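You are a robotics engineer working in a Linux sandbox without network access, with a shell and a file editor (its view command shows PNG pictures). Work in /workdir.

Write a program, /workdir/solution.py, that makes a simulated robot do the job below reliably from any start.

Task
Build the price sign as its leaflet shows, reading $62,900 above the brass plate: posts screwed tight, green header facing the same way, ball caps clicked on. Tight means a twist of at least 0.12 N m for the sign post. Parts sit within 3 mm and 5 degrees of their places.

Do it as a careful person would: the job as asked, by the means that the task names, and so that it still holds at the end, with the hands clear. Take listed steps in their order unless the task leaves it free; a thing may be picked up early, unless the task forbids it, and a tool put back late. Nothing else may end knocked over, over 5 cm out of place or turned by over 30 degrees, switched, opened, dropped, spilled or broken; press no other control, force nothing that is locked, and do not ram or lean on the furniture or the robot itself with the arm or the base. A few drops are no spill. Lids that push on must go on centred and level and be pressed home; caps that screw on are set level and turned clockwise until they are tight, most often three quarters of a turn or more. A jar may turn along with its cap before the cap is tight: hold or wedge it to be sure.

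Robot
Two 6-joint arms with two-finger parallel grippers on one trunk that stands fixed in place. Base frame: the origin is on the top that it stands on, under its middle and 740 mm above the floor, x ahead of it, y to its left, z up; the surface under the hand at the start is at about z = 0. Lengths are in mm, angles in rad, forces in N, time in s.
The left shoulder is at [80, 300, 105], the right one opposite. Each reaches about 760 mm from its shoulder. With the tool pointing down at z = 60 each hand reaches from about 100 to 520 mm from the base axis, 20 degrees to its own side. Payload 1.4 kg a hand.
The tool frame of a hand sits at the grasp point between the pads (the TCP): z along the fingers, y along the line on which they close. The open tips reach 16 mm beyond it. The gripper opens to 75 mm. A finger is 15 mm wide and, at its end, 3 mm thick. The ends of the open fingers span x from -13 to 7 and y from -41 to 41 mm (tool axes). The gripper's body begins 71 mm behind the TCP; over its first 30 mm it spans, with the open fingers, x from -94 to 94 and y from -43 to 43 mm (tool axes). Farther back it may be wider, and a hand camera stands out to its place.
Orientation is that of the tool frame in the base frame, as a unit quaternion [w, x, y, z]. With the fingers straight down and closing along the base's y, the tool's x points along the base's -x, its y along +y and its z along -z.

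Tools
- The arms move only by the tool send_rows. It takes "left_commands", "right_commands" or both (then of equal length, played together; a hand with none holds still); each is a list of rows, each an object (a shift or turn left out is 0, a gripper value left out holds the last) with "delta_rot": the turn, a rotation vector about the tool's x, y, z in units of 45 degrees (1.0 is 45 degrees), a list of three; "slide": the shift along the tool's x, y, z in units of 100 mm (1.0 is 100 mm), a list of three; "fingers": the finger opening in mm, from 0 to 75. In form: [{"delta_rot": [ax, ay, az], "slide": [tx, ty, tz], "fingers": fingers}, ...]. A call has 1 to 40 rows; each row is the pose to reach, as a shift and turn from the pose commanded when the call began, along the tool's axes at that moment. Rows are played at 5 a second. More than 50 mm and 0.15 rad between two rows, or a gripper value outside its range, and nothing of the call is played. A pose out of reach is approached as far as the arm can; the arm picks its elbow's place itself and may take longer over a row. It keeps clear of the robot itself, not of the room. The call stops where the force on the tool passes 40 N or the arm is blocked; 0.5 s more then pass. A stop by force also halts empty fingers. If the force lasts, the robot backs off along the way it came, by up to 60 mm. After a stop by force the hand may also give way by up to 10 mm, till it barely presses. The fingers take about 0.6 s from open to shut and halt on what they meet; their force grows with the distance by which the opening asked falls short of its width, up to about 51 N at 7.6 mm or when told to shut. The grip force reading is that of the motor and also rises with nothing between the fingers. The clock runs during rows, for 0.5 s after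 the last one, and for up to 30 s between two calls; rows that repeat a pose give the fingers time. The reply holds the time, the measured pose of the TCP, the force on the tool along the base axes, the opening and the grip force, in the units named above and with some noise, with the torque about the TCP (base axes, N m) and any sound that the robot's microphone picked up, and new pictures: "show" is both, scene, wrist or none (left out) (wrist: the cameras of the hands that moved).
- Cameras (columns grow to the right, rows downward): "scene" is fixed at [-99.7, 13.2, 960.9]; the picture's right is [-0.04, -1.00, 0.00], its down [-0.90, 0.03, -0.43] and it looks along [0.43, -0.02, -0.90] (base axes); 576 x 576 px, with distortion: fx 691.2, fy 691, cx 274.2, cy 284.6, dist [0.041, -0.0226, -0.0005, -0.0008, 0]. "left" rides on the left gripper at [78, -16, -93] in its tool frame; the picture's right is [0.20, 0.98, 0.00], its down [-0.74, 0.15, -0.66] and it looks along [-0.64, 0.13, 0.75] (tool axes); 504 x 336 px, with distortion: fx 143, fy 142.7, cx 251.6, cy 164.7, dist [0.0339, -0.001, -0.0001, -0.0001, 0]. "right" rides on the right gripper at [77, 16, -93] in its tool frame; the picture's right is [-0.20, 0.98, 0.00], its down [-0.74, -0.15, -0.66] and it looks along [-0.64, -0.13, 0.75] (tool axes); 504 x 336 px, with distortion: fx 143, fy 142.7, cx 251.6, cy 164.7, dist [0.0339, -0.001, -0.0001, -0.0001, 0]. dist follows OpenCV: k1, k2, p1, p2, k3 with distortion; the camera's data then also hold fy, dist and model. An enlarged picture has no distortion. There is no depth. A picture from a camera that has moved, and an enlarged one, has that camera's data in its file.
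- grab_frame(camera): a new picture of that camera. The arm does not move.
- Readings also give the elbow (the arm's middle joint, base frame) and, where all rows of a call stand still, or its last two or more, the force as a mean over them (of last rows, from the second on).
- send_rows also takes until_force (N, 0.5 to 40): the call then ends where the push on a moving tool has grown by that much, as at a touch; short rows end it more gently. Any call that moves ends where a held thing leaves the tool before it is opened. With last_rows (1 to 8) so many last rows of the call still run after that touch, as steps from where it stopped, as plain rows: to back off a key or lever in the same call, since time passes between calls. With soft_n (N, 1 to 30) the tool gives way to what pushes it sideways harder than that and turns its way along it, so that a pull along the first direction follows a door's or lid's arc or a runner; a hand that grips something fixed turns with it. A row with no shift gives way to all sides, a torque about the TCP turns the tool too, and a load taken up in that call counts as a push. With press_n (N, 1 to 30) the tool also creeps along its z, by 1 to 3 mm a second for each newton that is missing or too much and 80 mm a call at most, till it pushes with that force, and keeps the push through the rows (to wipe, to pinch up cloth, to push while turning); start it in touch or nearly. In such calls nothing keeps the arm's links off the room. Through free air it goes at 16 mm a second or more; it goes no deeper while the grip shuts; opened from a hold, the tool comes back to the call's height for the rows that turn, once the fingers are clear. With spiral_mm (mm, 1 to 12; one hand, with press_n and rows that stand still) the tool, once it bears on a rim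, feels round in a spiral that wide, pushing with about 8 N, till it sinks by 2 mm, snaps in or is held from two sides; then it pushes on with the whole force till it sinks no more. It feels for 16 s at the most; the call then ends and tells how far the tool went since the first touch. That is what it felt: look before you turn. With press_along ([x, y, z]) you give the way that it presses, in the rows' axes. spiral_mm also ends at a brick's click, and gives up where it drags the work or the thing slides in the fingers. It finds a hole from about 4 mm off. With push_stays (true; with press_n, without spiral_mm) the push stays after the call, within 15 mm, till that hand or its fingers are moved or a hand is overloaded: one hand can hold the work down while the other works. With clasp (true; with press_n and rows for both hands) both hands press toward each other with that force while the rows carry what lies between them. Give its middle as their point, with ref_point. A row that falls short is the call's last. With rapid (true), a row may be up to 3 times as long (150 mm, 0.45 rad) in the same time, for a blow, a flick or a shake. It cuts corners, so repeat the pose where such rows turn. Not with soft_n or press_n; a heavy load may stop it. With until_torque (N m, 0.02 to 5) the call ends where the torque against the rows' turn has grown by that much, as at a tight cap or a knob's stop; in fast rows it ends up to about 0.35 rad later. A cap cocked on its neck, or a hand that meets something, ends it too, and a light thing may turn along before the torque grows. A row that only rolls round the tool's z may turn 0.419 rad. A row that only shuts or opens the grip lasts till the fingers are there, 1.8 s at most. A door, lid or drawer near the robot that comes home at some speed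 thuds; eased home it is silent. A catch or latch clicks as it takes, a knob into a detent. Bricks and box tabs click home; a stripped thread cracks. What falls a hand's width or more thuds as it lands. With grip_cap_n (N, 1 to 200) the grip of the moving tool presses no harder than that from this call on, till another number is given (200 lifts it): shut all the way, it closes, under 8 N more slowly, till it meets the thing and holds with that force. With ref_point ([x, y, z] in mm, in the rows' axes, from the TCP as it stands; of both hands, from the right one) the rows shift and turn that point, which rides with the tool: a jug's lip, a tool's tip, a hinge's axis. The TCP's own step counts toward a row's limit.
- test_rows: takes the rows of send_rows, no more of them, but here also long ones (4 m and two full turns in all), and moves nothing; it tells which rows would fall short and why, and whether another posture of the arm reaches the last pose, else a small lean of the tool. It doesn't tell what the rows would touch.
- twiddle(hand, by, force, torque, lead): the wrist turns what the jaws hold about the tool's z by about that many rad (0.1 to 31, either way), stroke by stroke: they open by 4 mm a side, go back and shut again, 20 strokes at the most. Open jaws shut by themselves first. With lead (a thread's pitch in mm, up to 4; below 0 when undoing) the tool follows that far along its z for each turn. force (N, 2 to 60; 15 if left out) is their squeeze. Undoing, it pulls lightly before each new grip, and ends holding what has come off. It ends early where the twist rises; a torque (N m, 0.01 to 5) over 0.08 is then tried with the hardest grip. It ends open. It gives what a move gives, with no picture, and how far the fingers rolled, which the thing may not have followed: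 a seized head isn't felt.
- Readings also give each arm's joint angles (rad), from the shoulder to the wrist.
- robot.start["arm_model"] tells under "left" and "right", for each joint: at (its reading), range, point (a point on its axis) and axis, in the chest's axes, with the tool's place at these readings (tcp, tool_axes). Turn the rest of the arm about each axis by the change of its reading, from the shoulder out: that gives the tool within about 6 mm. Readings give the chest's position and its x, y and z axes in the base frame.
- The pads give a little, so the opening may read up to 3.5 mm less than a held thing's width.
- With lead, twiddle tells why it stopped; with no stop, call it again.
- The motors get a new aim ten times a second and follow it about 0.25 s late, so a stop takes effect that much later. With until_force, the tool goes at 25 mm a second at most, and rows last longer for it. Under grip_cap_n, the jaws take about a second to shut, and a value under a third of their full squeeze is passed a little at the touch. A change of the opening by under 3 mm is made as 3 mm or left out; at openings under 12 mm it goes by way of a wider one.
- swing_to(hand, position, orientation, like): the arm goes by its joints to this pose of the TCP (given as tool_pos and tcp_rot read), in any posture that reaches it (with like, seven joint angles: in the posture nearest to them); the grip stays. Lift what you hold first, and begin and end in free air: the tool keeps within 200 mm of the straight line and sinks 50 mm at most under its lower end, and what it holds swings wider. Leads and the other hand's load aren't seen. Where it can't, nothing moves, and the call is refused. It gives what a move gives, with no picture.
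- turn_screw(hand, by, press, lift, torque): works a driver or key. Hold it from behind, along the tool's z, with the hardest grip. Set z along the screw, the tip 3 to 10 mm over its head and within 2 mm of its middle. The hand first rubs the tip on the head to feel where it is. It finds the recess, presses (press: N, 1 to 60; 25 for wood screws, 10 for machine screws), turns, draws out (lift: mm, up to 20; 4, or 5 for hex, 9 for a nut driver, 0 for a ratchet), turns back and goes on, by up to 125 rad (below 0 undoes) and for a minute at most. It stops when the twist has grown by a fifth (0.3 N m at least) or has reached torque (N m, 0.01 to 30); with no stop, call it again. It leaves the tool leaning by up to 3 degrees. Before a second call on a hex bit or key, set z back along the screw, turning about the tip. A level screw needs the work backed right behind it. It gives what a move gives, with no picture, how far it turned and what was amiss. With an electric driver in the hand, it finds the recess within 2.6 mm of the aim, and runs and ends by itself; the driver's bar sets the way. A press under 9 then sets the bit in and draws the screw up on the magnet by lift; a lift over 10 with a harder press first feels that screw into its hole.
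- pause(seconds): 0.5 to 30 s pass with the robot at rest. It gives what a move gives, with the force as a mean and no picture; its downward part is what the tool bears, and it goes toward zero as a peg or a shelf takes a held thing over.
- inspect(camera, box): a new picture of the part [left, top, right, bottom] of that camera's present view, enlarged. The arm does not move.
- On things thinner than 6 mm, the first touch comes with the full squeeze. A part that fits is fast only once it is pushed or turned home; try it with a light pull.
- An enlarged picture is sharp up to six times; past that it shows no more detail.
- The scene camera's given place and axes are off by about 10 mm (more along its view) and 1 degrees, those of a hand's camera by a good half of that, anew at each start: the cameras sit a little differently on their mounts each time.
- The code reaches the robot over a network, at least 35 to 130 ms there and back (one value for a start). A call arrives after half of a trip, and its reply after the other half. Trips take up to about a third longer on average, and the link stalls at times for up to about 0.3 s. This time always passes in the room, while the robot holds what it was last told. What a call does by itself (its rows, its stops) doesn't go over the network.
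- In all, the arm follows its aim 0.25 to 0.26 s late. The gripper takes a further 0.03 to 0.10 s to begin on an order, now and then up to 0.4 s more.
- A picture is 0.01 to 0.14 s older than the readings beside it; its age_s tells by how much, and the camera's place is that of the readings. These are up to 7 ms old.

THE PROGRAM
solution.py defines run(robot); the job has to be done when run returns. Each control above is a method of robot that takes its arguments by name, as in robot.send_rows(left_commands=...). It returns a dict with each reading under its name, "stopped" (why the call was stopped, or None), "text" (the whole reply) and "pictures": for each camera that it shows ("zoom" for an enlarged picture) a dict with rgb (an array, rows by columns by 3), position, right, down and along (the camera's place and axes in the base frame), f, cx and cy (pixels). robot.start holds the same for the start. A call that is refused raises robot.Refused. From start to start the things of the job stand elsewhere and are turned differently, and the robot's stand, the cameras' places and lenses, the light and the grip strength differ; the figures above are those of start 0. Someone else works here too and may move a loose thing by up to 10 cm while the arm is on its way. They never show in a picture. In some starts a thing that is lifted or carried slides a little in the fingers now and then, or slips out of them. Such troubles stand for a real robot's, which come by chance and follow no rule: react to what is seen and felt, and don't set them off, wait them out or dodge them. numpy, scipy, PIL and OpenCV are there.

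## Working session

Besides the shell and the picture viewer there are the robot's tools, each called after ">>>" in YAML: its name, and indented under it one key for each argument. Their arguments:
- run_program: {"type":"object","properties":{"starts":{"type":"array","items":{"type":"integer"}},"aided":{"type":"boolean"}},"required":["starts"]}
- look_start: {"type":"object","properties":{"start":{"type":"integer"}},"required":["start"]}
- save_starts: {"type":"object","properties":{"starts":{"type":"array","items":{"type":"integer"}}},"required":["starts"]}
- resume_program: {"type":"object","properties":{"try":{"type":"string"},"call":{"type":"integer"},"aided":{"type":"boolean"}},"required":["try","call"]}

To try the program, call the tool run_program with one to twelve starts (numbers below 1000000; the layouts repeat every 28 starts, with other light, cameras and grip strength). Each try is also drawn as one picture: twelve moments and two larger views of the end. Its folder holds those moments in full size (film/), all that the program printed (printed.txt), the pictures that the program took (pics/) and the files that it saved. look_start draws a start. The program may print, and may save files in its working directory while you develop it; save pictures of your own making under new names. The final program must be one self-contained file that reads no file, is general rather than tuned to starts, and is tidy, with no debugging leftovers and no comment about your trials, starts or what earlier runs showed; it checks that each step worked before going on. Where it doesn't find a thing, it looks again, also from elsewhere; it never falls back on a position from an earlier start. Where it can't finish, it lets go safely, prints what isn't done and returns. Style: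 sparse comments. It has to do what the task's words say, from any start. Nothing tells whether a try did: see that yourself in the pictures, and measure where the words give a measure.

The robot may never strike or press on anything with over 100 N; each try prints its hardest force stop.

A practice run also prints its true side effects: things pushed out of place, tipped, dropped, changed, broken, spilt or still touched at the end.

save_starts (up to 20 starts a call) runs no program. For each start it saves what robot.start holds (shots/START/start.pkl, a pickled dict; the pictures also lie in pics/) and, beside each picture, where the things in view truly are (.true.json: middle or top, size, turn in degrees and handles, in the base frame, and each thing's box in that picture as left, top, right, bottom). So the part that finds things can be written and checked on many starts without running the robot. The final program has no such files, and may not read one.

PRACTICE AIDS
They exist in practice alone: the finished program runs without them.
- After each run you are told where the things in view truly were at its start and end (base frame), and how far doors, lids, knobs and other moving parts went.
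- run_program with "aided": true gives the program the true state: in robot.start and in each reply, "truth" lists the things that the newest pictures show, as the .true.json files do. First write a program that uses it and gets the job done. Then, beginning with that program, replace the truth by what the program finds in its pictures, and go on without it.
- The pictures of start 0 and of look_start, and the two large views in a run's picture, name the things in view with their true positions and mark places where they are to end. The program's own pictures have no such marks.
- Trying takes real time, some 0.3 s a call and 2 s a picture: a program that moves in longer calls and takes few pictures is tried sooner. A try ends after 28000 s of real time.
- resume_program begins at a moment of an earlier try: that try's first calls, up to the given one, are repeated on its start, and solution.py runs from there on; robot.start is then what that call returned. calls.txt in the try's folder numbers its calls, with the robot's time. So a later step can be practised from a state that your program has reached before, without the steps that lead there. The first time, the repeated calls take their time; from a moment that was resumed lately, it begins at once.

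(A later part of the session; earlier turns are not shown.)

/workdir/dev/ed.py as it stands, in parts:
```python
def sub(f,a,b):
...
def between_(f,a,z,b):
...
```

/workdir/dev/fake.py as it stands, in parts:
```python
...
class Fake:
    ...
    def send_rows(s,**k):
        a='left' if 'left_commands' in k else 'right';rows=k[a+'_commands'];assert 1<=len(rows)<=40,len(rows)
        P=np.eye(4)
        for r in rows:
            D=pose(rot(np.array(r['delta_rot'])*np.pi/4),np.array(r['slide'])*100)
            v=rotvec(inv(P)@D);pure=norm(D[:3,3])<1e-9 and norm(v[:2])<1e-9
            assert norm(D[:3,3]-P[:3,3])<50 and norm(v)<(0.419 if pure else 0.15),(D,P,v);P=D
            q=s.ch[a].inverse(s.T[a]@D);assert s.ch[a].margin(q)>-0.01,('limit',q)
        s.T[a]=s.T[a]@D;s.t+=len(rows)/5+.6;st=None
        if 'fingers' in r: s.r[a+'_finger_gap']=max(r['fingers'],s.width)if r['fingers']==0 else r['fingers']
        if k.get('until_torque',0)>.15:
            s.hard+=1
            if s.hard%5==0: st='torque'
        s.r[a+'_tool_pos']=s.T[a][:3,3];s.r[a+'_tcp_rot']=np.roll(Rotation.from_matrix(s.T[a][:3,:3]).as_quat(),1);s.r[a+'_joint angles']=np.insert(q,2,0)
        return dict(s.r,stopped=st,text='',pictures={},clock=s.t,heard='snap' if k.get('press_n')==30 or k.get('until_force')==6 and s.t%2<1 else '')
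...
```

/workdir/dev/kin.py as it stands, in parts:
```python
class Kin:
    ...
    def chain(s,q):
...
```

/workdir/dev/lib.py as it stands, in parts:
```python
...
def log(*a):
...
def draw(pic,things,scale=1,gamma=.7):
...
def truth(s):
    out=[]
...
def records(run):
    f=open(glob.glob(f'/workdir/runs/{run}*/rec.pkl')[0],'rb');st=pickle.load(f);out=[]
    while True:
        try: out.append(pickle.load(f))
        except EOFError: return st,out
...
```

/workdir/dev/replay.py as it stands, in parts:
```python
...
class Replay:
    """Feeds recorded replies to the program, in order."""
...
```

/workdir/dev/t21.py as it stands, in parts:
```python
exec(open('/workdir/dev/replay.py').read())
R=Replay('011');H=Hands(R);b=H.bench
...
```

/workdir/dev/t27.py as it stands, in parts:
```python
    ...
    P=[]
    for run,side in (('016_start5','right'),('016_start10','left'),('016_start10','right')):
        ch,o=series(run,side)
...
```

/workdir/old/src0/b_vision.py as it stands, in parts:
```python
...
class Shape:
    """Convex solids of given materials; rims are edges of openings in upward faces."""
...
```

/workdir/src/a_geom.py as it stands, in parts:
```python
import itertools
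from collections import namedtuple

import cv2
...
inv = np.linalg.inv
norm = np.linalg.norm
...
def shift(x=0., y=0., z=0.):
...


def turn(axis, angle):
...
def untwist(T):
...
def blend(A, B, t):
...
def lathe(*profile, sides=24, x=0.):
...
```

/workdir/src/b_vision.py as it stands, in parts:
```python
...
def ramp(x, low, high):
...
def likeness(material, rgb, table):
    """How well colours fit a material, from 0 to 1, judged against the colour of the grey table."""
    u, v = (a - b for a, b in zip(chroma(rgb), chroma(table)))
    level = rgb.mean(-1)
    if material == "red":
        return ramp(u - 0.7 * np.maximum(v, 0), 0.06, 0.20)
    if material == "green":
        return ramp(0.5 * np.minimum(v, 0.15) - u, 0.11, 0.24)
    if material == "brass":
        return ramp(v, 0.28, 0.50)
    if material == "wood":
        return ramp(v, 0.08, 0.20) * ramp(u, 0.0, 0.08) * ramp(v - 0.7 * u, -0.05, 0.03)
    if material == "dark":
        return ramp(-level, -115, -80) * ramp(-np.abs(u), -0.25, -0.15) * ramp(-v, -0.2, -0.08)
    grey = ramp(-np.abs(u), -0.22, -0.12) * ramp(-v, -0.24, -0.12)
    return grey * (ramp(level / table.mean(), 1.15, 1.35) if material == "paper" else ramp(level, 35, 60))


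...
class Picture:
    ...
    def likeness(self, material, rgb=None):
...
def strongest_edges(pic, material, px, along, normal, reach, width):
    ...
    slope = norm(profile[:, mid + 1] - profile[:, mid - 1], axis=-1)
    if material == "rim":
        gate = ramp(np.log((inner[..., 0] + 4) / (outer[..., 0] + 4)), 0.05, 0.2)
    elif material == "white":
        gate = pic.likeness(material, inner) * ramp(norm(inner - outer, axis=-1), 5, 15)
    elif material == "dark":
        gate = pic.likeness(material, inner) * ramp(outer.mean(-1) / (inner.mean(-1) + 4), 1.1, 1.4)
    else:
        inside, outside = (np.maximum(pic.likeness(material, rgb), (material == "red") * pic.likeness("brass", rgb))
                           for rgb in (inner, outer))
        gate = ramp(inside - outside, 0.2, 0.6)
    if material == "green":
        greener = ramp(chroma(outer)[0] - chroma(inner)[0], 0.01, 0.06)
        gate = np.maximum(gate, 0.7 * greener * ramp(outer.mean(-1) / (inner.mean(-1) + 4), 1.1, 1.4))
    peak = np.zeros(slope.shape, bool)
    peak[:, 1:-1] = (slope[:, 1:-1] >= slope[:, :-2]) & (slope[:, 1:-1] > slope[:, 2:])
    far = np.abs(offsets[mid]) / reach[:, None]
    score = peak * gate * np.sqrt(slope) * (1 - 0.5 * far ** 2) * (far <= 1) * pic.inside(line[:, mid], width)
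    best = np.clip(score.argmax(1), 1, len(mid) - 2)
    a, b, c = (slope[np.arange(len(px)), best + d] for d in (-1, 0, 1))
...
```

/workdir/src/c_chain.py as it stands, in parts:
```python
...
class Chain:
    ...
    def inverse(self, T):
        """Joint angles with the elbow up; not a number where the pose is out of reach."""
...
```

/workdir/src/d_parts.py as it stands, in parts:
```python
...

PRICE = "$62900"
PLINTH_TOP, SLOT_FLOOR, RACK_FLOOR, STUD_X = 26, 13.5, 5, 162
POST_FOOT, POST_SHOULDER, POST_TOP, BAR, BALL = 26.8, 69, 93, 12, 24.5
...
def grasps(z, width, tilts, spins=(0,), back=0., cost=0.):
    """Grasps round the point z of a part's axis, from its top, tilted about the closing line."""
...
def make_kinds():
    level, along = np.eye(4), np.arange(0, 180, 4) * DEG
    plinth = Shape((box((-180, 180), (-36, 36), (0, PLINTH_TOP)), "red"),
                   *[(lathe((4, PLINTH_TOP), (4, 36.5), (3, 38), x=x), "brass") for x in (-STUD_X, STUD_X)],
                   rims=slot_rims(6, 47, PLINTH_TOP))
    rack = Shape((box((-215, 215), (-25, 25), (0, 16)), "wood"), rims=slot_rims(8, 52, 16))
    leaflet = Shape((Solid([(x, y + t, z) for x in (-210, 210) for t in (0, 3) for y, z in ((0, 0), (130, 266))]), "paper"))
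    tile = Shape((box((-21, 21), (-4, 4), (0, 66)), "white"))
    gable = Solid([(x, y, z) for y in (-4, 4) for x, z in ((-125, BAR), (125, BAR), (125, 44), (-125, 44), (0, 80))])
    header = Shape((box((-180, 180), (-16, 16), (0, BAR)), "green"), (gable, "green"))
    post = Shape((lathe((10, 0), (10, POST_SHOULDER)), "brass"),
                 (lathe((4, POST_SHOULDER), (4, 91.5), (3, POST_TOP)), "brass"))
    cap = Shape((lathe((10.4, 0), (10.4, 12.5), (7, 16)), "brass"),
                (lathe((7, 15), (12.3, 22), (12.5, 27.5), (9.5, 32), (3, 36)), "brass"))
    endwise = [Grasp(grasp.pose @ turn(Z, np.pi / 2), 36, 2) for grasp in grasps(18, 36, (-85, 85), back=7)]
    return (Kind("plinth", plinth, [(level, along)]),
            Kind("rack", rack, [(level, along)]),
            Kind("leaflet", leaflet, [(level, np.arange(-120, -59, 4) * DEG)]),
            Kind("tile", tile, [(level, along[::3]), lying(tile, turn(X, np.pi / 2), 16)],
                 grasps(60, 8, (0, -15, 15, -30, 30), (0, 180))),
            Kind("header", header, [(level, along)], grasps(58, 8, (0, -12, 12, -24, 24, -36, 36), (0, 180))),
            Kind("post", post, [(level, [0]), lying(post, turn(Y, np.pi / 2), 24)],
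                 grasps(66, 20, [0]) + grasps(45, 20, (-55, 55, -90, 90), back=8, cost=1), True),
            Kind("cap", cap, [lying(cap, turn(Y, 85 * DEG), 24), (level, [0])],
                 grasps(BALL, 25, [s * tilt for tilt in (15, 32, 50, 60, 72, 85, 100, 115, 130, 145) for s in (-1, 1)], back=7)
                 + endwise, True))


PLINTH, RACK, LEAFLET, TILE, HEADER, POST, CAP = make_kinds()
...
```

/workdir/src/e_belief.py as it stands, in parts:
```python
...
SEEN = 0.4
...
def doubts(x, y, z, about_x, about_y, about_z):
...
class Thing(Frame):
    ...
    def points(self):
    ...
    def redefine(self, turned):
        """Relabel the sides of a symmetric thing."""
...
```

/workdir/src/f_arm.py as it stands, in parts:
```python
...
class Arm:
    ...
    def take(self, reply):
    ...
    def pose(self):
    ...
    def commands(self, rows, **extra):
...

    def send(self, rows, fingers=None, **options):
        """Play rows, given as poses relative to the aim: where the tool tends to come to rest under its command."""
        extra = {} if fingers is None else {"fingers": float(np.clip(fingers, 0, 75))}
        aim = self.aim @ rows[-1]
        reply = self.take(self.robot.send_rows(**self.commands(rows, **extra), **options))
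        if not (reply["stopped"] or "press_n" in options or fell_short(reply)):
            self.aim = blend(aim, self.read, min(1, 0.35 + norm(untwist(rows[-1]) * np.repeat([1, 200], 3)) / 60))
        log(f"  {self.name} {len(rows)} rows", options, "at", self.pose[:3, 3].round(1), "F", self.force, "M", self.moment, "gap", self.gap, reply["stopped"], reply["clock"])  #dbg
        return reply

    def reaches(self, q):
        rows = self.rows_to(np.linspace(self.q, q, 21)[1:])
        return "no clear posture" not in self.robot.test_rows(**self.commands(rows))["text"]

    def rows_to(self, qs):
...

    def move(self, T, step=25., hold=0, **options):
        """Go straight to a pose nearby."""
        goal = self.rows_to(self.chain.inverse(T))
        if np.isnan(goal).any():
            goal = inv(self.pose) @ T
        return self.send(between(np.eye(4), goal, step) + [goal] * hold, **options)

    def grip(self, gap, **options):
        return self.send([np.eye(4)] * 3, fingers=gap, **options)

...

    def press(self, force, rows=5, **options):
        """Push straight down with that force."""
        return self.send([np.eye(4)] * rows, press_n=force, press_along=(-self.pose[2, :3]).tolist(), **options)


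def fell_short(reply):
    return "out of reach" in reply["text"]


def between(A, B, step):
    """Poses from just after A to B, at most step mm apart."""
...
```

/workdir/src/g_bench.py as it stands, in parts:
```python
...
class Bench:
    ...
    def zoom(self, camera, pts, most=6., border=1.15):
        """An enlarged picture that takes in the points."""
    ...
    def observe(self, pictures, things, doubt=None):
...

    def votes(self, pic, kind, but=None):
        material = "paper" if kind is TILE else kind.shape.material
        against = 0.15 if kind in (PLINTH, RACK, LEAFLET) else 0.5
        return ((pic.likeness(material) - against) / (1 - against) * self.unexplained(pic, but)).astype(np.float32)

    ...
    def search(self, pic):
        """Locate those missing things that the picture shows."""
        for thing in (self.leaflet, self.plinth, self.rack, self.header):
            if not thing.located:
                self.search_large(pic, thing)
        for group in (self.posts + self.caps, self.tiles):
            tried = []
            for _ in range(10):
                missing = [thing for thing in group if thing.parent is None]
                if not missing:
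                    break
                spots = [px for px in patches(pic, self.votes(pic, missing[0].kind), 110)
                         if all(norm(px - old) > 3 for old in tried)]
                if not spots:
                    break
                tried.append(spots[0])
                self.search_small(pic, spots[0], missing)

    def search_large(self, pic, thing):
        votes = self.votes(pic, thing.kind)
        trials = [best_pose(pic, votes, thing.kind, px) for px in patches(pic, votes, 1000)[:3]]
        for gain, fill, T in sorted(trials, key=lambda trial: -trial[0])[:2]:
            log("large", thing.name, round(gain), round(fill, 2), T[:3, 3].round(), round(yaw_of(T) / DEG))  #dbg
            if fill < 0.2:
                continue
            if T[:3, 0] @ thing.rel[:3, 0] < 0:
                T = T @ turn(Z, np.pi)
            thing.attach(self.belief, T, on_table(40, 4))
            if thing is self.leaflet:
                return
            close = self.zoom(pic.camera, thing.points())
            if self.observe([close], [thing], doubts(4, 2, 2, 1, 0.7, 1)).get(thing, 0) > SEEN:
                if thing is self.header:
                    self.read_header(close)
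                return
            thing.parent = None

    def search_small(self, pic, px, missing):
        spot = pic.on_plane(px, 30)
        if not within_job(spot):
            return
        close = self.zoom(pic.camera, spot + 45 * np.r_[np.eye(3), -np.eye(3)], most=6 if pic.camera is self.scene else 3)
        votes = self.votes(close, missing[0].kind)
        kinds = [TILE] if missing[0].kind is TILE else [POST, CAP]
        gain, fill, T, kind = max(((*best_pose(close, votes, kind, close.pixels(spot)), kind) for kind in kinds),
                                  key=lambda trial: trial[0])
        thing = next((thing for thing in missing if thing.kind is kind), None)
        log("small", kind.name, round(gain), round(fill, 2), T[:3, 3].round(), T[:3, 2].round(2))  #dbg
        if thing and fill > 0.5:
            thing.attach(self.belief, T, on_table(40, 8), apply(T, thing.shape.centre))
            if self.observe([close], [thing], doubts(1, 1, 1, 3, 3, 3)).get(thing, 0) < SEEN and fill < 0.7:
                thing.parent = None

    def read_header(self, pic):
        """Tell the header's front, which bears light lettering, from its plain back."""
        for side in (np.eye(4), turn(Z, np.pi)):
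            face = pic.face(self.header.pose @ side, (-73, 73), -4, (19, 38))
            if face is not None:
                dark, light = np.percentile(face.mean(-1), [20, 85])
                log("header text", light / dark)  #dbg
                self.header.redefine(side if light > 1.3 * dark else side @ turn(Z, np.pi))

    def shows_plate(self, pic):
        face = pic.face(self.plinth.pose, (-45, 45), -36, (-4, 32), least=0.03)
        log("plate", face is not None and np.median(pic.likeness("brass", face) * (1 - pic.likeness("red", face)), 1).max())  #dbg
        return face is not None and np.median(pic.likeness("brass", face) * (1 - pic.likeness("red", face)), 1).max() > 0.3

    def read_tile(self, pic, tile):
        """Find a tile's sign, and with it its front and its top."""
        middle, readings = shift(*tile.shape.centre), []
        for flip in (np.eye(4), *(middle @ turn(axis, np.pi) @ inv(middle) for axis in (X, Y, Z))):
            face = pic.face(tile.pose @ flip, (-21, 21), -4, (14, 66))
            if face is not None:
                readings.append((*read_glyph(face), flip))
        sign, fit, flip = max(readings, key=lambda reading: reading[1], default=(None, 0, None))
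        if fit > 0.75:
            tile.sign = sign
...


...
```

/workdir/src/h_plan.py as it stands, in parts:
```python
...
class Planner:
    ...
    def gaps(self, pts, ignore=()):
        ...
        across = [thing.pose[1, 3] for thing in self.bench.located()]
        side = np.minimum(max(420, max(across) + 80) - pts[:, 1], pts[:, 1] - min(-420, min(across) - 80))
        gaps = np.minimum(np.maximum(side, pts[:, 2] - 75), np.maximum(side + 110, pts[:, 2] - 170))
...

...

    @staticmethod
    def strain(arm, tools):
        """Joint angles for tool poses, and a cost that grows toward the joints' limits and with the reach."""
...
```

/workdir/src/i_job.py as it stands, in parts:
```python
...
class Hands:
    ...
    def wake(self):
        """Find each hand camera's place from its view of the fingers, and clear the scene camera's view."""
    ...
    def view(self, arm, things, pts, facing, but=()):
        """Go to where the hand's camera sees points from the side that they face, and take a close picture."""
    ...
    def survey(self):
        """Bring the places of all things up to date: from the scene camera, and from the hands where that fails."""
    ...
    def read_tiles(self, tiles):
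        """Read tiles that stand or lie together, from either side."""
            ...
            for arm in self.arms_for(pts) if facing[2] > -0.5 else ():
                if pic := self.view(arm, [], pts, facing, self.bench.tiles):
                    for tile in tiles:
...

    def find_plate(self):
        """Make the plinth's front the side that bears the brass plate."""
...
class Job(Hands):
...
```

View /workdir/v/a.png

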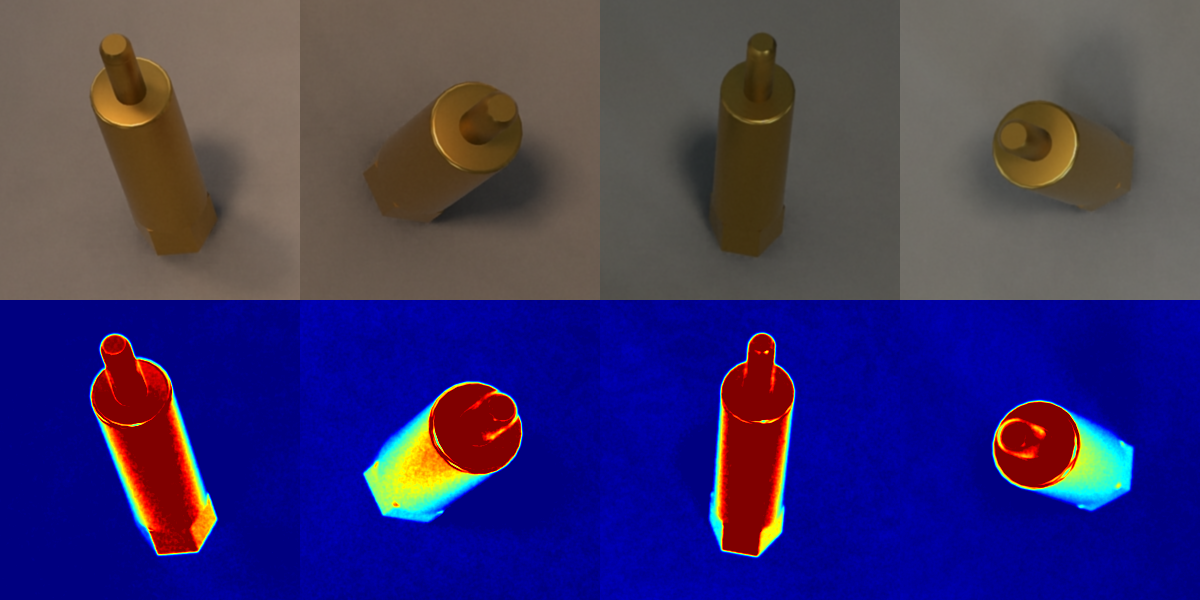

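```bash
cd /workdir; cat dev/replay.py dev/ed.py; cat > /tmp/e.py <<'E'
exec(open('/workdir/dev/ed.py').read())
V='src/b_vision.py'
sub(V,'''    if material == "brass":
        return ramp(v, 0.28, 0.50)
''','''    if material == "brass":
        return ramp(v - 0.3 * np.maximum(u - 0.3, 0), 0.11, 0.28)
    if material == "bright brass":
        return ramp(v, 0.40, 0.65)
    if material == "plate":
        return ramp(v, 0.28, 0.50) * (1 - likeness("red", rgb, table))
''')
sub(V,'''        inside, outside = (np.maximum(pic.likeness(material, rgb), (material == "red") * pic.likeness("brass", rgb))
                           for rgb in (inner, outer))
        gate = ramp(inside - outside, 0.2, 0.6)
''','''        inside, outside = (np.maximum(pic.likeness(material, rgb), (material == "red") * pic.likeness("plate", rgb))
                           for rgb in (inner, outer))
        gate = ramp(inside - outside, 0.2, 0.6)
    if material == "brass":
        brighter = pic.likeness("bright brass", inner) - pic.likeness("bright brass", outer)
        gate = np.maximum(gate, 0.6 * outside * ramp(brighter, 0.5, 0.9))
''')
sub('src/d_parts.py','''    post = Shape((lathe((10, 0), (10, POST_SHOULDER)), "brass"),
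''','''    post = Shape((lathe((10.7, 0), (10.7, 12), (10, POST_SHOULDER)), "brass"),
''')
G='src/g_bench.py'
between_(G,'        log("plate", face','    def read_tile','''        log("plate", face is not None and np.median(pic.likeness("plate", face), 1).max())  #dbg
        return face is not None and np.median(pic.likeness("plate", face), 1).max() > 0.3

''')
E
python3 /tmp/e.py; sed -n '/def shows_plate/,/def read_tile/p' src/g_bench.py; ls shots | wc -l; cat > dev/t28.py <<'E'
exec(open('/workdir/dev/lib.py').read())
for n in range(28):
    tr=truth(n);h=[t for t in tr if t['name']=='sign header'][0]
    job=[t for t in tr if t['name'] in('sign post','ball cap')]
    ys=[t['centre'][1] for t in job];xs=[t['centre'][0] for t in job]
    oth=[(t['name'],t['centre'][:2]) for t in tr if not any(w in t['name'] for w in('sign','ball cap','tile'))]
    print(n,'header y',h['centre'][1],'small y',min(ys),max(ys),'x',min(xs),max(xs),oth[:3] if n%7==0 else len(oth))
E
python3 dev/t28.py
```

```text
exec(open('/workdir/dev/lib.py').read())
class Replay:
    """Feeds recorded replies to the program, in order."""
    class Refused(Exception): pass
    def __init__(s,run):
        s.start,s.rec=records(run);s.i=0
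    def __getattr__(s,name):
        def call(**kw):
            n,k,r=s.rec[s.i];s.i+=1
            assert n==name,(s.i,n,name)
            return r
        return call
def sub(f,a,b):
    f='/workdir/src/'+f;s=open(f).read(); assert s.count(a)==1,(f,a,s.count(a)); open(f,'w').write(s.replace(a,b))
def between_(f,a,z,b):
    f='/workdir/src/'+f;s=open(f).read(); i=s.index(a); j=s.index(z,i) if z else len(s); open(f,'w').write(s[:i]+b+s[j:])
    def shows_plate(self, pic):
        face = pic.face(self.plinth.pose, (-45, 45), -36, (-4, 32), least=0.03)
        log("plate", face is not None and np.median(pic.likeness("brass", face) * (1 - pic.likeness("red", face)), 1).max())  #dbg
        return face is not None and np.median(pic.likeness("brass", face) * (1 - pic.likeness("red", face)), 1).max() > 0.3

    def read_tile(self, pic, tile):
28
0 header y -20.0 small y -299.0 333.0 x 173.0 407.0 [('light bulb', [420.0, 462.0]), ('light bulb', [420.0, 510.0]), ('bulb block', [420.0, 510.0])]
1 header y 5.0 small y -250.0 197.0 x 286.0 506.0 2
2 header y 58.0 small y -306.0 341.0 x 223.0 482.0 3
3 header y -101.0 small y -409.0 239.0 x 221.0 449.0 3
4 header y -6.0 small y -254.0 259.0 x 158.0 377.0 2
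5 header y 31.0 small y -253.0 234.0 x 67.0 400.0 2
6 header y 228.0 small y -233.0 215.0 x 151.0 365.0 2
7 header y -29.0 small y -299.0 276.0 x 101.0 419.0 [('light bulb', [420.0, 462.0]), ('light bulb', [420.0, 510.0]), ('bulb block', [420.0, 510.0])]
8 header y 11.0 small y -319.0 292.0 x 276.0 433.0 2
9 header y -42.0 small y -246.0 268.0 x 241.0 438.0 2
10 header y 40.0 small y -310.0 253.0 x 127.0 483.0 2
11 header y -81.0 small y -236.0 332.0 x 247.0 325.0 2
12 header y 71.0 small y -319.0 217.0 x 119.0 445.0 2
13 header y 151.0 small y -234.0 298.0 x 48.0 335.0 2
14 header y 27.0 small y -326.0 317.0 x 217.0 374.0 [('light bulb', [420.0, 462.0]), ('light bulb', [420.0, 510.0]), ('bulb block', [420.0, 510.0])]
15 header y 59.0 small y -274.0 251.0 x 64.0 397.0 2
16 header y -126.0 small y -361.0 215.0 x 200.0 470.0 3
17 header y 16.0 small y -270.0 313.0 x 293.0 473.0 2
18 header y -54.0 small y -384.0 182.0 x 286.0 428.0 3
19 header y 10.0 small y -338.0 280.0 x 248.0 350.0 2
20 header y -202.0 small y -381.0 200.0 x 147.0 485.0 3
21 header y -82.0 small y -377.0 193.0 x 220.0 437.0 [('light bulb', [420.0, 362.0]), ('light bulb', [420.0, 410.0]), ('bulb block', [420.0, 410.0])]
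22 header y 22.0 small y -298.0 280.0 x 227.0 454.0 2
23 header y -166.0 small y -229.0 272.0 x 231.0 418.0 2
24 header y -71.0 small y -378.0 140.0 x 126.0 457.0 3
25 header y -146.0 small y -335.0 290.0 x 262.0 457.0 3
26 header y -192.0 small y -409.0 245.0 x 220.0 357.0 3
27 header y -37.0 small y -265.0 272.0 x 220.0 463.0 2Traceback (most recent call last):
  File "/tmp/e.py", line 3, in <module>
    sub(V,'''    if material == "brass":
    ~~~^^^^^^^^^^^^^^^^^^^^^^^^^^^^^^^^^
            return ramp(v, 0.28, 0.50)
            ^^^^^^^^^^^^^^^^^^^^^^^^^^
    ...<5 lines>...
            return ramp(v, 0.28, 0.50) * (1 - likeness("red", rgb, table))
            ^^^^^^^^^^^^^^^^^^^^^^^^^^^^^^^^^^^^^^^^^^^^^^^^^^^^^^^^^^^^^^
    ''')
    ^^^^
  File "<string>", line 2, in sub
FileNotFoundError: [Errno 2] No such file or directory: '/workdir/src/src/b_vision.py'
```

```bash
cd /workdir; sed -i "s#'src/#'#" /tmp/e.py; cat >> /tmp/e.py <<'E'
sub(G,'''    def votes(self, pic, kind, but=None):
        material = "paper" if kind is TILE else kind.shape.material
''','''    def votes(self, pic, kind, but=None, material=None):
        material = material or ("paper" if kind is TILE else kind.shape.material)
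''')
sub(G,'''        for group in (self.posts + self.caps, self.tiles):
''','''        for group, material in ((self.posts + self.caps, "bright brass"), (self.tiles, "paper")):
''')
sub(G,'''self.votes(pic, missing[0].kind), 110)''','''self.votes(pic, missing[0].kind, None, material), 90)''')
sub(G,'''.get(thing, 0) < SEEN and fill < 0.7:''','''.get(thing, 0) < SEEN:''')
sub('i_job.py','''self.view(arm, [], pts, facing, self.bench.tiles)''','''self.view(arm, tiles, pts, facing, self.bench.tiles)''')
E
python3 /tmp/e.py; cat > dev/t29.py <<'E'
exec(open('/workdir/dev/replay.py').read())
def log(*a):
    s=' '.join(map(str,a))
    if any(w in s for w in sys.argv[2].split(',')): print('   ',s[:170])
ims=[]
def snap(pics,things,b):
    global last; last=draw(pics[0],things)
for run in sys.argv[1].split(','):
    R=Replay('016_start'+run+'/');print(run)
    try:
        J=Job(R);J.wake();J.survey();J.find_plate()
        for g in (J.bench.tiles[:4],J.bench.tiles[4:]): J.read_tiles(g)
    except Exception as e: print('  EXC',repr(e)[:80])
    print([t.sign for t in J.bench.tiles])
E
sed -i 's#{run}\*/rec.pkl#{run.rstrip("/")}{"" if run.endswith("/") else "*"}/rec.pkl#' dev/lib.py; python3 dev/t29.py 1,3,5,10,12,16,20,24 small,"saw {'post","saw {'cap" 2>&1 | cut -c1-100
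```

```text
1
    small post 15425 0.92 [ 372. -237.    0.] [0. 0. 1.]
      saw {'post': 0.65}
    small post 0 0.0 [512. 252.   0.] [0. 0. 1.]
    small post 0 0.0 [313. 255.   0.] [0. 0. 1.]
    small cap 11532 0.93 [245. -53.  10.] [0.96 0.26 0.09]
      saw {'cap': 0.9}
  EXC AssertionError((16, 'inspect', 'send_rows'))
[None, None, None, None, None, None, None, None]
3
    small post 0 0.0 [ 410. -357.    0.] [0. 0. 1.]
    small post 0 0.0 [473. 279.   0.] [0. 0. 1.]
    small post 8172 0.86 [ 212. -414.    0.] [0. 0. 1.]
      saw {'post': 0.63}
    small post 8077 0.88 [292. 141.   0.] [0. 0. 1.]
      saw {'post': 0.78}
  EXC AssertionError((14, 'inspect', 'test_rows'))
[None, None, None, None, None, None, None, None]
5
    small post 14898 0.92 [222. 245.  -0.] [0. 0. 1.]
      saw {'post': 0.83}
    small cap 12564 0.96 [54. 97. 10.] [ 0.31 -0.95  0.09]
      saw {'cap': 0.91}
    small cap 11569 0.93 [158.  -9.  10.] [-0.89  0.45  0.09]
      saw {'cap': 0.91}
    small post 12523 0.89 [ 391. -246.    0.] [0. 0. 1.]
      saw {'post': 0.87}
  EXC AssertionError((14, 'inspect', 'test_rows'))
[None, None, None, None, None, None, None, None]
10
    small cap 7225 0.94 [ 470. -320.   10.] [0.45 0.89 0.09]
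      saw {'cap': 0.95}
    small post 8300 0.89 [ 297. -323.    0.] [0. 0. 1.]
      saw {'post': 0.68}
    small post 0 0.0 [195.  77.   0.] [0. 0. 1.]
    small post 0 0.0 [433. 269.   0.] [0. 0. 1.]
['0', '9', '5', '$', '2', '0', '3', '6']
12
    small post 15042 0.92 [ 441. -244.    0.] [0. 0. 1.]
      saw {'post': 0.71}
    small post 0 0.0 [ 294. -257.    0.] [0. 0. 1.]
    small post 0 0.0 [156. 265.   0.] [0. 0. 1.]
    small post 12406 0.82 [336. 165.   0.] [0. 0. 1.]
      saw {'post': 0.83}
  EXC AssertionError((16, 'inspect', 'send_rows'))
[None, None, None, None, None, None, None, None]
16
    small post 13263 0.93 [ 404. -359.    0.] [0. 0. 1.]
      saw {'post': 0.76}
    small cap 11081 0.94 [454. 200.  10.] [0.91 0.41 0.09]
      saw {'cap': 0.96}
    small cap 9729 0.96 [ 205. -291.   10.] [-0.96  0.26  0.09]
      saw {'cap': 0.95}
    small post 9521 0.86 [304. 222.   0.] [0. 0. 1.]
      saw {'post': 0.79}
  EXC AssertionError((31, 'send_rows', 'grab_frame'))
['0', '9', '5', '$', None, None, None, None]
20
    small post 10664 0.92 [ 247. -379.    0.] [0. 0. 1.]
      saw {'post': 0.85}
    small post 10875 0.92 [495.  48.   0.] [0. 0. 1.]
      saw {'post': 0.68}
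    small cap 9683 0.9 [466. 215.  10.] [ 0.63 -0.77  0.09]
      saw {'cap': 0.87}
    small cap 7889 0.95 [ 151. -285.   10.] [-0.1  -0.99  0.09]
      saw {'cap': 0.93}
  EXC AssertionError((22, 'send_rows', 'grab_frame'))
[None, None, None, None, None, None, None, None]
24
    small post 14851 0.95 [ 354. -366.    0.] [0. 0. 1.]
      saw {'post': 0.91}
    small post 16132 0.94 [446. 153.   0.] [0. 0. 1.]
      saw {'post': 0.7}
    small cap 14548 0.96 [126. 134.  10.] [-0.7   0.7   0.09]
      saw {'cap': 0.97}
    small cap 10538 0.96 [ 248. -160.   10.] [ 0.84 -0.54  0.09]
      saw {'cap': 0.88}
['0', '9', '5', '$', '2', '0', '3', '6']
```

```bash
cd /workdir; cat > dev/replay.py <<'E'
exec(open('/workdir/dev/lib.py').read())
class Replay:
    """Feeds recorded replies to the program: moves in order, pictures from the same standstill."""
    class Refused(Exception): pass
    def __init__(s,run):
        s.start,s.rec=records(run);s.i=0;s.used=set()
    def block(s):
        j=s.i
        while j<len(s.rec) and s.rec[j][0]!='send_rows': j+=1
        return j
    def send_rows(s,**kw):
        j=s.block();n,k,r=s.rec[j];s.i=j+1
        assert ('left_commands' in k)==('left_commands' in kw),(j,'side')
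        return r
    def test_rows(s,**kw):
        for j in range(s.i,s.block()):
            if s.rec[j][0]=='test_rows' and j not in s.used: s.used.add(j);return s.rec[j][2]
        return {'text':'ok'}
    def grab_frame(s,camera):
        return next(r for n,k,r in s.rec[s.i:s.block()] if n=='grab_frame' and k['camera']==camera)
    def inspect(s,camera,box):
        c=[(np.abs(np.subtract(k['box'],box)).sum(),j) for j,(n,k,r) in enumerate(s.rec) if s.i<=j<s.block() and n=='inspect' and k['camera']==camera]
        return s.rec[min(c)[1]][2]
E
python3 dev/t29.py 1,3,5,12,20 small,"saw {'tile",glyph 2>&1 | cut -c1-140
```

```text
1
    small post 15425 0.92 [ 372. -237.    0.] [0. 0. 1.]
    small cap 9649 0.83 [467. 194.  10.] [0.   1.   0.09]
    small post 14029 0.92 [253. 206.   0.] [0. 0. 1.]
    small cap 11532 0.93 [245. -53.  10.] [0.96 0.26 0.09]
  EXC RuntimeError('generator raised StopIteration')
[None, None, None, None, None, None, None, None]
3
    small cap 7962 0.91 [ 350. -421.   10.] [0.93 0.35 0.09]
    small cap 8079 0.93 [440. 219.  10.] [-0.5   0.86  0.09]
    small post 8214 0.87 [ 212. -411.    0.] [0. 0. 1.]
    small post 8087 0.88 [293. 143.   0.] [0. 0. 1.]
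      saw {'tile': 0.17, 'rack': 0.7}
      saw {'tile': 0.35, 'rack': 0.69}
      saw {'tile': 0.87, 'rack': 0.65}
       glyph [(0.94, '0'), (0.64, '6'), (0.63, '9')]
       glyph [(0.39, '8'), (0.36, '6'), (0.34, '2')]
       glyph [(0.89, '9'), (0.62, '0'), (0.53, '5')]
       glyph [(0.47, '2'), (0.33, '8'), (0.3, '3')]
       glyph [(0.94, '5'), (0.76, '6'), (0.69, '3')]
       glyph [(0.57, '6'), (0.48, '5'), (0.46, '8')]
       glyph [(0.9, '$'), (0.52, '1'), (0.34, '9')]
       glyph [(0.34, '2'), (0.33, '8'), (0.33, '$')]
  EXC AssertionError((24, 'side'))
['0', '9', '5', '$', None, None, None, None]
5
    small post 14898 0.92 [222. 245.  -0.] [0. 0. 1.]
    small cap 12564 0.96 [54. 97. 10.] [ 0.31 -0.95  0.09]
    small cap 11569 0.93 [158.  -9.  10.] [-0.89  0.45  0.09]
    small post 12523 0.89 [ 391. -246.    0.] [0. 0. 1.]
      saw {'tile': 0.92, 'plinth': 0.64, 'rack': 0.73}
       glyph [(0.93, '0'), (0.63, '9'), (0.63, '6')]
       glyph [(0.39, '8'), (0.37, '6'), (0.33, '2')]
       glyph [(0.91, '9'), (0.62, '0'), (0.54, '5')]
       glyph [(0.46, '2'), (0.32, '8'), (0.3, '6')]
       glyph [(0.93, '5'), (0.77, '6'), (0.69, '3')]
       glyph [(0.58, '6'), (0.49, '5'), (0.46, '8')]
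       glyph [(0.91, '$'), (0.53, '1'), (0.34, '9')]
       glyph [(0.36, '$'), (0.33, '8'), (0.3, '1')]
      saw {'tile': 0.88, 'plinth': 0.95, 'rack': 0.58}
       glyph [(0.94, '2'), (0.63, '3'), (0.5, '7')]
       glyph [(0.37, '9'), (0.33, '6'), (0.31, '5')]
       glyph [(0.93, '0'), (0.64, '6'), (0.63, '9')]
       glyph [(0.39, '8'), (0.38, '6'), (0.32, '2')]
       glyph [(0.94, '3'), (0.77, '8'), (0.63, '5')]
       glyph [(0.59, '6'), (0.53, '8'), (0.43, '3')]
       glyph [(0.92, '6'), (0.75, '5'), (0.65, '0')]
       glyph [(0.7, '6'), (0.61, '5'), (0.58, '8')]
['0', '9', '5', '$', '2', '0', '3', '6']
12
    small post 15042 0.92 [ 441. -244.    0.] [0. 0. 1.]
    small cap 12224 0.93 [ 239. -313.   10.] [ 0.93 -0.35  0.09]
    small cap 12172 0.89 [118. 199.  10.] [-0.21  0.97  0.09]
    small post 12407 0.82 [336. 166.   0.] [0. 0. 1.]
      saw {'tile': 0.93, 'rack': 0.79}
       glyph [(0.94, '0'), (0.65, '9'), (0.65, '6')]
       glyph [(0.39, '8'), (0.38, '6'), (0.33, '2')]
       glyph [(0.89, '9'), (0.62, '0'), (0.52, '5')]
       glyph [(0.48, '2'), (0.33, '8'), (0.3, '9')]
       glyph [(0.94, '5'), (0.76, '6'), (0.68, '3')]
       glyph [(0.57, '6'), (0.47, '5'), (0.46, '8')]
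       glyph [(0.91, '$'), (0.54, '1'), (0.37, '9')]
  EXC StopIteration()
['0', '9', '5', '$', None, None, None, None]
20
    small post 10664 0.92 [ 247. -379.    0.] [0. 0. 1.]
    small post 10875 0.92 [495.  48.   0.] [0. 0. 1.]
    small cap 9683 0.9 [466. 215.  10.] [ 0.63 -0.77  0.09]
    small cap 7889 0.95 [ 151. -285.   10.] [-0.1  -0.99  0.09]
  EXC RuntimeError('generator raised StopIteration')
[None, None, None, None, None, None, None, None]
```

```bash
cd /workdir; for r in 5 10 24; do echo == $r; awk '/^PUT/{printf "\n%s %s: ",$2,$3} /^  left \[/{gsub(/ +/," ");sub(/ left /,""); if($0!=p) printf "%s",$0; p=$0}' runs/016_start$r/log.txt | cut -c1-230; echo; done; grep -h "STROKE\|SPIN" runs/016_start10/log.txt | head -24 | tr '\n' ';' | cut -c1-900
```

```text
== 5

tile left: [ 0.2 -0.79 -1.09][-0.52 -1.15 -0.75]
tile right: [ 0.25 -0.16 11.87][ 2.19 -2.33 11.38][ 0.92 -1.82 11.98][ 3.42 -3.63 11.56][ 2.88 -2.76 12.25][ 4.78 -4.49 10.92]
tile right: [ 1.45 -0.31 -0.01][ 0.23 -0.38 0.36]
tile left: [-1.86 1.44 12.22][-1.1 -1.48 -1.72][-1.35 -2.25 -1.65]
tile right: [-1.62 -0.29 10.17][ 1.6 -2.81 9.55][ 0.5 -2.23 11.94][ 2.97 -4.82 11.47][ 0.67 -1.15 12.87][ 2.54 -2.96 12.7 ]
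tile right: [ 0.15 -1.3 5.15][ 2.01 -3.94 3.37][ 0.42 -3.84 4.63]
tile left: [0.13 0.51 0.6 ][-0.82 -0.42 0.75]
tile left: [ 0.52 -0.42 0.02][-0.11 -1.05 1.57]
tile right: [-0.09 -1.08 14.77][ 3.17 -2.73 13.79][ 3.76 -0.7 15.92][ 2.72 0.17 15.09][-0.07 -0.24 1.65][-0.06 0.39 1.81]
tile left: [ 0.37 0.85 14.78][-0.37 -0.47 -1.69][-0.23 -0.01 -0.96]
post left: [-1.37 0.31 12.87][-0.84 1.04 12. ][ 0.33 0.16 13.37][ 0.32 -0.17 12.98][-0.59 0.36 14.18][ 0.37 0.32 13.43]
post left: [ 0.31 -0.14 0.51][ 0.44 -0.05 0.81]
post left: [-0.44 -0.57 12.26][ 0.24 -0.43 11.38][-0.72 -0.76 12.71][-0.7 -1.27 12.19][ 0.52 -0.04 13.23][ 0.7 -0.13 12.41]
post left: [0.11 0.41 1.23][0.44 0.62 1.03]
post left: [-0.13 -0.6 11.88][ 0.4 -0.46 11.18][-0.46 -0.64 12.9 ][ 0.44 -0.59 12.12][-0.99 0.21 13.13][-0.45 0.09 12.42]
post left: [-0.25 0.4 4.65][-0.43 1.18 3.48][-0.05 1.42 3.57]
post left: [ 0.13 -0.87 13.11][ 0.07 -0.78 12.64][ 0.13 0.68 13.24][-1.48 1.86 4.41][4.21 1.08 6.2 ]

== 10

tile left: [-0.05 -0.24 -1.8 ][-0.21 -0.9 -1.29]
tile right: [-0.04 -0.13 0.75][-0.2 -0.03 0.68]
tile right: [ 0.57 0.32 -0.76][ 0.29 0.22 -0.57]
tile left: [ 0.12 -0.76 -1.1 ][ 0.11 -2.3 -1.28]
tile right: [0.64 0.37 0.72][0.39 0.64 0.56]
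tile left: [-0.01 -0.46 -1.02][ 0.18 -1.4 -0.86]
post right: [-0. -0.42 3.6 ][-0.29 -0.93 3.01][-0.23 -0.45 2.84]
post left: [ 0.38 -0.31 12.64][ 0.44 -0.69 12.08][ 0.21 -0.18 12.7 ][ 0.17 -0.36 12.34][-0.98 0.26 13.25][-0.29 0.75 12.66]
post left: [-0.95 -0.03 6.57][-1.41 0.27 5.96][-1.01 0.93 7.16][-0.9 1.02 6.16][-0.12 0.64 7.42][0.27 0.94 6.93]
post left: [-1.15 0.42 1.12][-0.91 0.19 1.01]
post left: [-0.05 0.65 14.18][-0.11 0.56 13.92][-0.88 2.07 4.98][1.06 0.6 5.22]
post left: [-0.33 0.47 4.7 ][-0.12 0.6 3.77][-0.04 -0. 4.09][-0.7 -0. 3.21][-1.06 -1.45 3.36]
post right: [-1.23 -1.63 6.1 ][-0.82 0.16 5.18]
header left: [-0.27 0.41 -0.41][-0.86 -1.05 0.19]
header left: [ 0.41 -0.15 22.08][ 0.97 -1.37 2.79][ 0.3 -3.01 3.14]
cap left: [ 0.66 -2.9 13.45][ 5.39 -4.75 0.86][ 2.65 -2.03 1.99]
cap right: [ 0.62 1.87 11.56][1.71 2.98 0.45][ 0.06 2.04 -0.79]

== 24

tile right: [-0.39 0.03 3.01][ 0.09 -0.11 3.12]
tile right: [ 0.01 1.02 -0.67][ 0.45 0.51 -0.82]
tile right: [-0.01 -0.16 -1.08][-0.01 -0.25 -1.17]
tile right: [-0.27 -1.12 -0.43][ 0.08 -0.93 -0.39]
tile right: [-0.23 0.54 0.22][ 0.04 -0.11 0.09]
tile right: [ 0.09 0.45 -1. ][-0.05 0.03 -1.13]
tile right: [-0.24 0.51 2.2 ][-0.19 0.08 1.83]
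tile right: [ 0.28 -0.47 -0.52][ 0.04 -0.52 -0.61]
tile right: [-0.49 0.68 0.96][-0.02 0.51 0.99]
post right: [-1.63 -0.47 13.51][-1.69 0.25 13.13][-0.1 -0.55 12.99][ 0.03 -0.13 12.51][-1. -0.14 12.95][-0.87 -0.33 12.57]
post right: [-0.6 0.28 0.46][-0.53 0.41 0.79]
post right: [ 0.67 0.41 13.64][ 0.4 1.42 13.26][-0.66 -0.49 12.96][ 0.3 -2.03 4.62][-1.71 -2.01 4.53]

  SPIN -1.89;  STROKE -0.49 False [-0.    0.01  2.91];  SPIN -3.41;  STROKE -0.48 False [0.01 0.01 2.37];  SPIN -3.21;  STROKE -0.49 False [0.02 0.02 1.36];  SPIN -3.2;  STROKE -0.48 False [0.03 0.02 1.02];  SPIN -3.19;  STROKE -0.14 True [0.03 0.01 0.33];  SPIN 1.94;  STROKE 0.5 False [ 0.02 -0.02  3.64];  SPIN 3.37;  STROKE 0.48 False [ 0.03 -0.03  3.06];  SPIN 3.28;  STROKE 0.49 False [ 0.04 -0.02  2.56];  SPIN 3.27;  STROKE 0.49 False [ 0.05 -0.02  1.75];  SPIN 3.37;  STROKE 0.19 True [ 0.05 -0.02  2.27];
```

```bash
cd /workdir; grep -h "header text" runs/016*/log.txt | cut -c1-18 | tr '\n' ' '; cat > /tmp/e.py <<'E'
exec(open('/workdir/dev/ed.py').read())
A='f_arm.py'
sub('a_geom.py','import itertools\n','import itertools\nimport re\n')
between_(A,'    def send(self','    def reaches','''    def send(self, rows, fingers=None, bearing=False, **options):
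        """Play rows, given as poses relative to the aim: where the tool tends to come to rest under its command.

        With bearing, something below may keep the tool from getting down to its aim.
        """
        extra = {} if fingers is None else {"fingers": float(np.clip(fingers, 0, 75))}
        aim = self.aim @ rows[-1]
        reply = self.take(self.robot.send_rows(**self.commands(rows, **extra), **options))
        short = shift(z=(aim - self.read)[2, 3])
        if "row's line" in (reply["stopped"] or ""):
            self.aim = inv(short) @ aim
        elif not (reply["stopped"] or fell_short(reply)):
            share = min(1, 0.3 + norm(untwist(rows[-1]) * np.repeat([1, 200], 3)) / 80)
            self.aim = blend(aim, short @ self.read if bearing else self.read, share)
        log(f"  {self.name} {len(rows)} rows", options, "at", self.pose[:3, 3].round(1), "F", self.force, "M", self.moment, "gap", self.gap, reply["stopped"], reply["clock"])  #dbg
        return reply

    def rollable(self, angles):
        """The last of these turns about the tool's z that the robot can make."""
        if len(angles):
            text = self.robot.test_rows(**self.commands([turn(Z, angle) for angle in angles]))["text"]
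            short = re.search(r"fall short: row (\\d+)", text)
            angles = angles[:int(short[1]) - 1] if short else angles
        return angles[-1] if len(angles) else 0.

''')
between_(A,'    def move(self','    def grip','''    def row_to(self, T):
        row = self.rows_to(self.chain.inverse(T))
        return inv(self.pose) @ T if np.isnan(row).any() else row

    def move(self, T, step=25., hold=0, **options):
        """Go straight to a pose nearby."""
        goal = self.row_to(T)
        return self.send(between(np.eye(4), goal, step) + [goal] * hold, **options)

''')
between_(A,'    def press(self','def fell_short','''    def lost_hold(self):
        return self.held is not None and self.gap < self.held.kind.grasps[self.held.grasp].width - 5


''')
sub('d_parts.py','PLINTH_TOP, SLOT_FLOOR, RACK_FLOOR, STUD_X = 26, 13.5, 5, 162','PLINTH_TOP, SLOT_FLOOR, RACK_FLOOR, STUD_X = 26, 12.5, 5, 162')
sub('d_parts.py','PRICE = "$62900"\n','PRICE, HEADING = "$62900", "heading"\n')
sub('h_plan.py','max(420, max(across) + 80) - pts[:, 1], pts[:, 1] - min(-420, min(across) - 80)','max(320, max(across) + 80) - pts[:, 1], pts[:, 1] - min(-320, min(across) - 80)')
G='g_bench.py'
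sub(G,'''            close = self.zoom(pic.camera, thing.points())
            if self.observe([close], [thing], doubts(4, 2, 2, 1, 0.7, 1)).get(thing, 0) > SEEN:
                if thing is self.header:
                    self.read_header(close)
                return
''','''            close = self.zoom(pic.camera, thing.points())
            if self.observe([close], [thing], doubts(4, 2, 2, 1, 0.7, 1)).get(thing, 0) > SEEN:
                self.read(close, thing)
                return
''')
between_(G,'    def read_header','    def shows_plate','''    def read(self, pic, thing):
        if thing.kind is TILE:
            self.read_tile(pic, thing)
        elif thing.kind is HEADER:
            self.read_header(pic, thing)

    @staticmethod
    def read_header(pic, header):
        """Tell the header's front, which bears light lettering, from its plain back."""
        for side in (np.eye(4), turn(Z, np.pi)):
            face = pic.face(header.pose @ side, (-73, 73), -4, (19, 38))
            if face is not None:
                dark, light = np.percentile(face.mean(-1), [20, 85])
                log("header text", light / dark)  #dbg
                if not 1.2 < light / dark < 1.45:
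                    header.redefine(side if light > 1.3 * dark else side @ turn(Z, np.pi))
                    header.sign = HEADING
                return

''')
sub(G,'''    def read_tile(self, pic, tile):''','''    @staticmethod
    def read_tile(pic, tile):''')
E
python3 /tmp/e.py; grep -n "heard\|snap" runs/016_start10/log.txt | grep -v "  snap" | cut -c1-250
```

```text
header text 3.6767 header text 1.0969 header text 1.0969 header text 3.5979 header text 1.1627 header text 1.1627 header text 2.9971 header text 1.1138 header text 1.1138 header text 3.1235 header text 3.2368 1751:   #568 send_rows left joints allow a turn about the tool's z of: [1.047, -0.698] the left tool went since the first touch: [2.7, 0.5, -3.4] heard: snap stopped in row 5 (left hand): it sank and bears again, or is held from two sides; the comman
1841:   #594 send_rows right joints allow a turn about the tool's z of: [2.269, -0.349] the right tool went since the first touch: [0.0, 0.6, -2.4] heard: snap stopped in row 5 (right hand): it sank and bears again, or is held from two sides; the com
```

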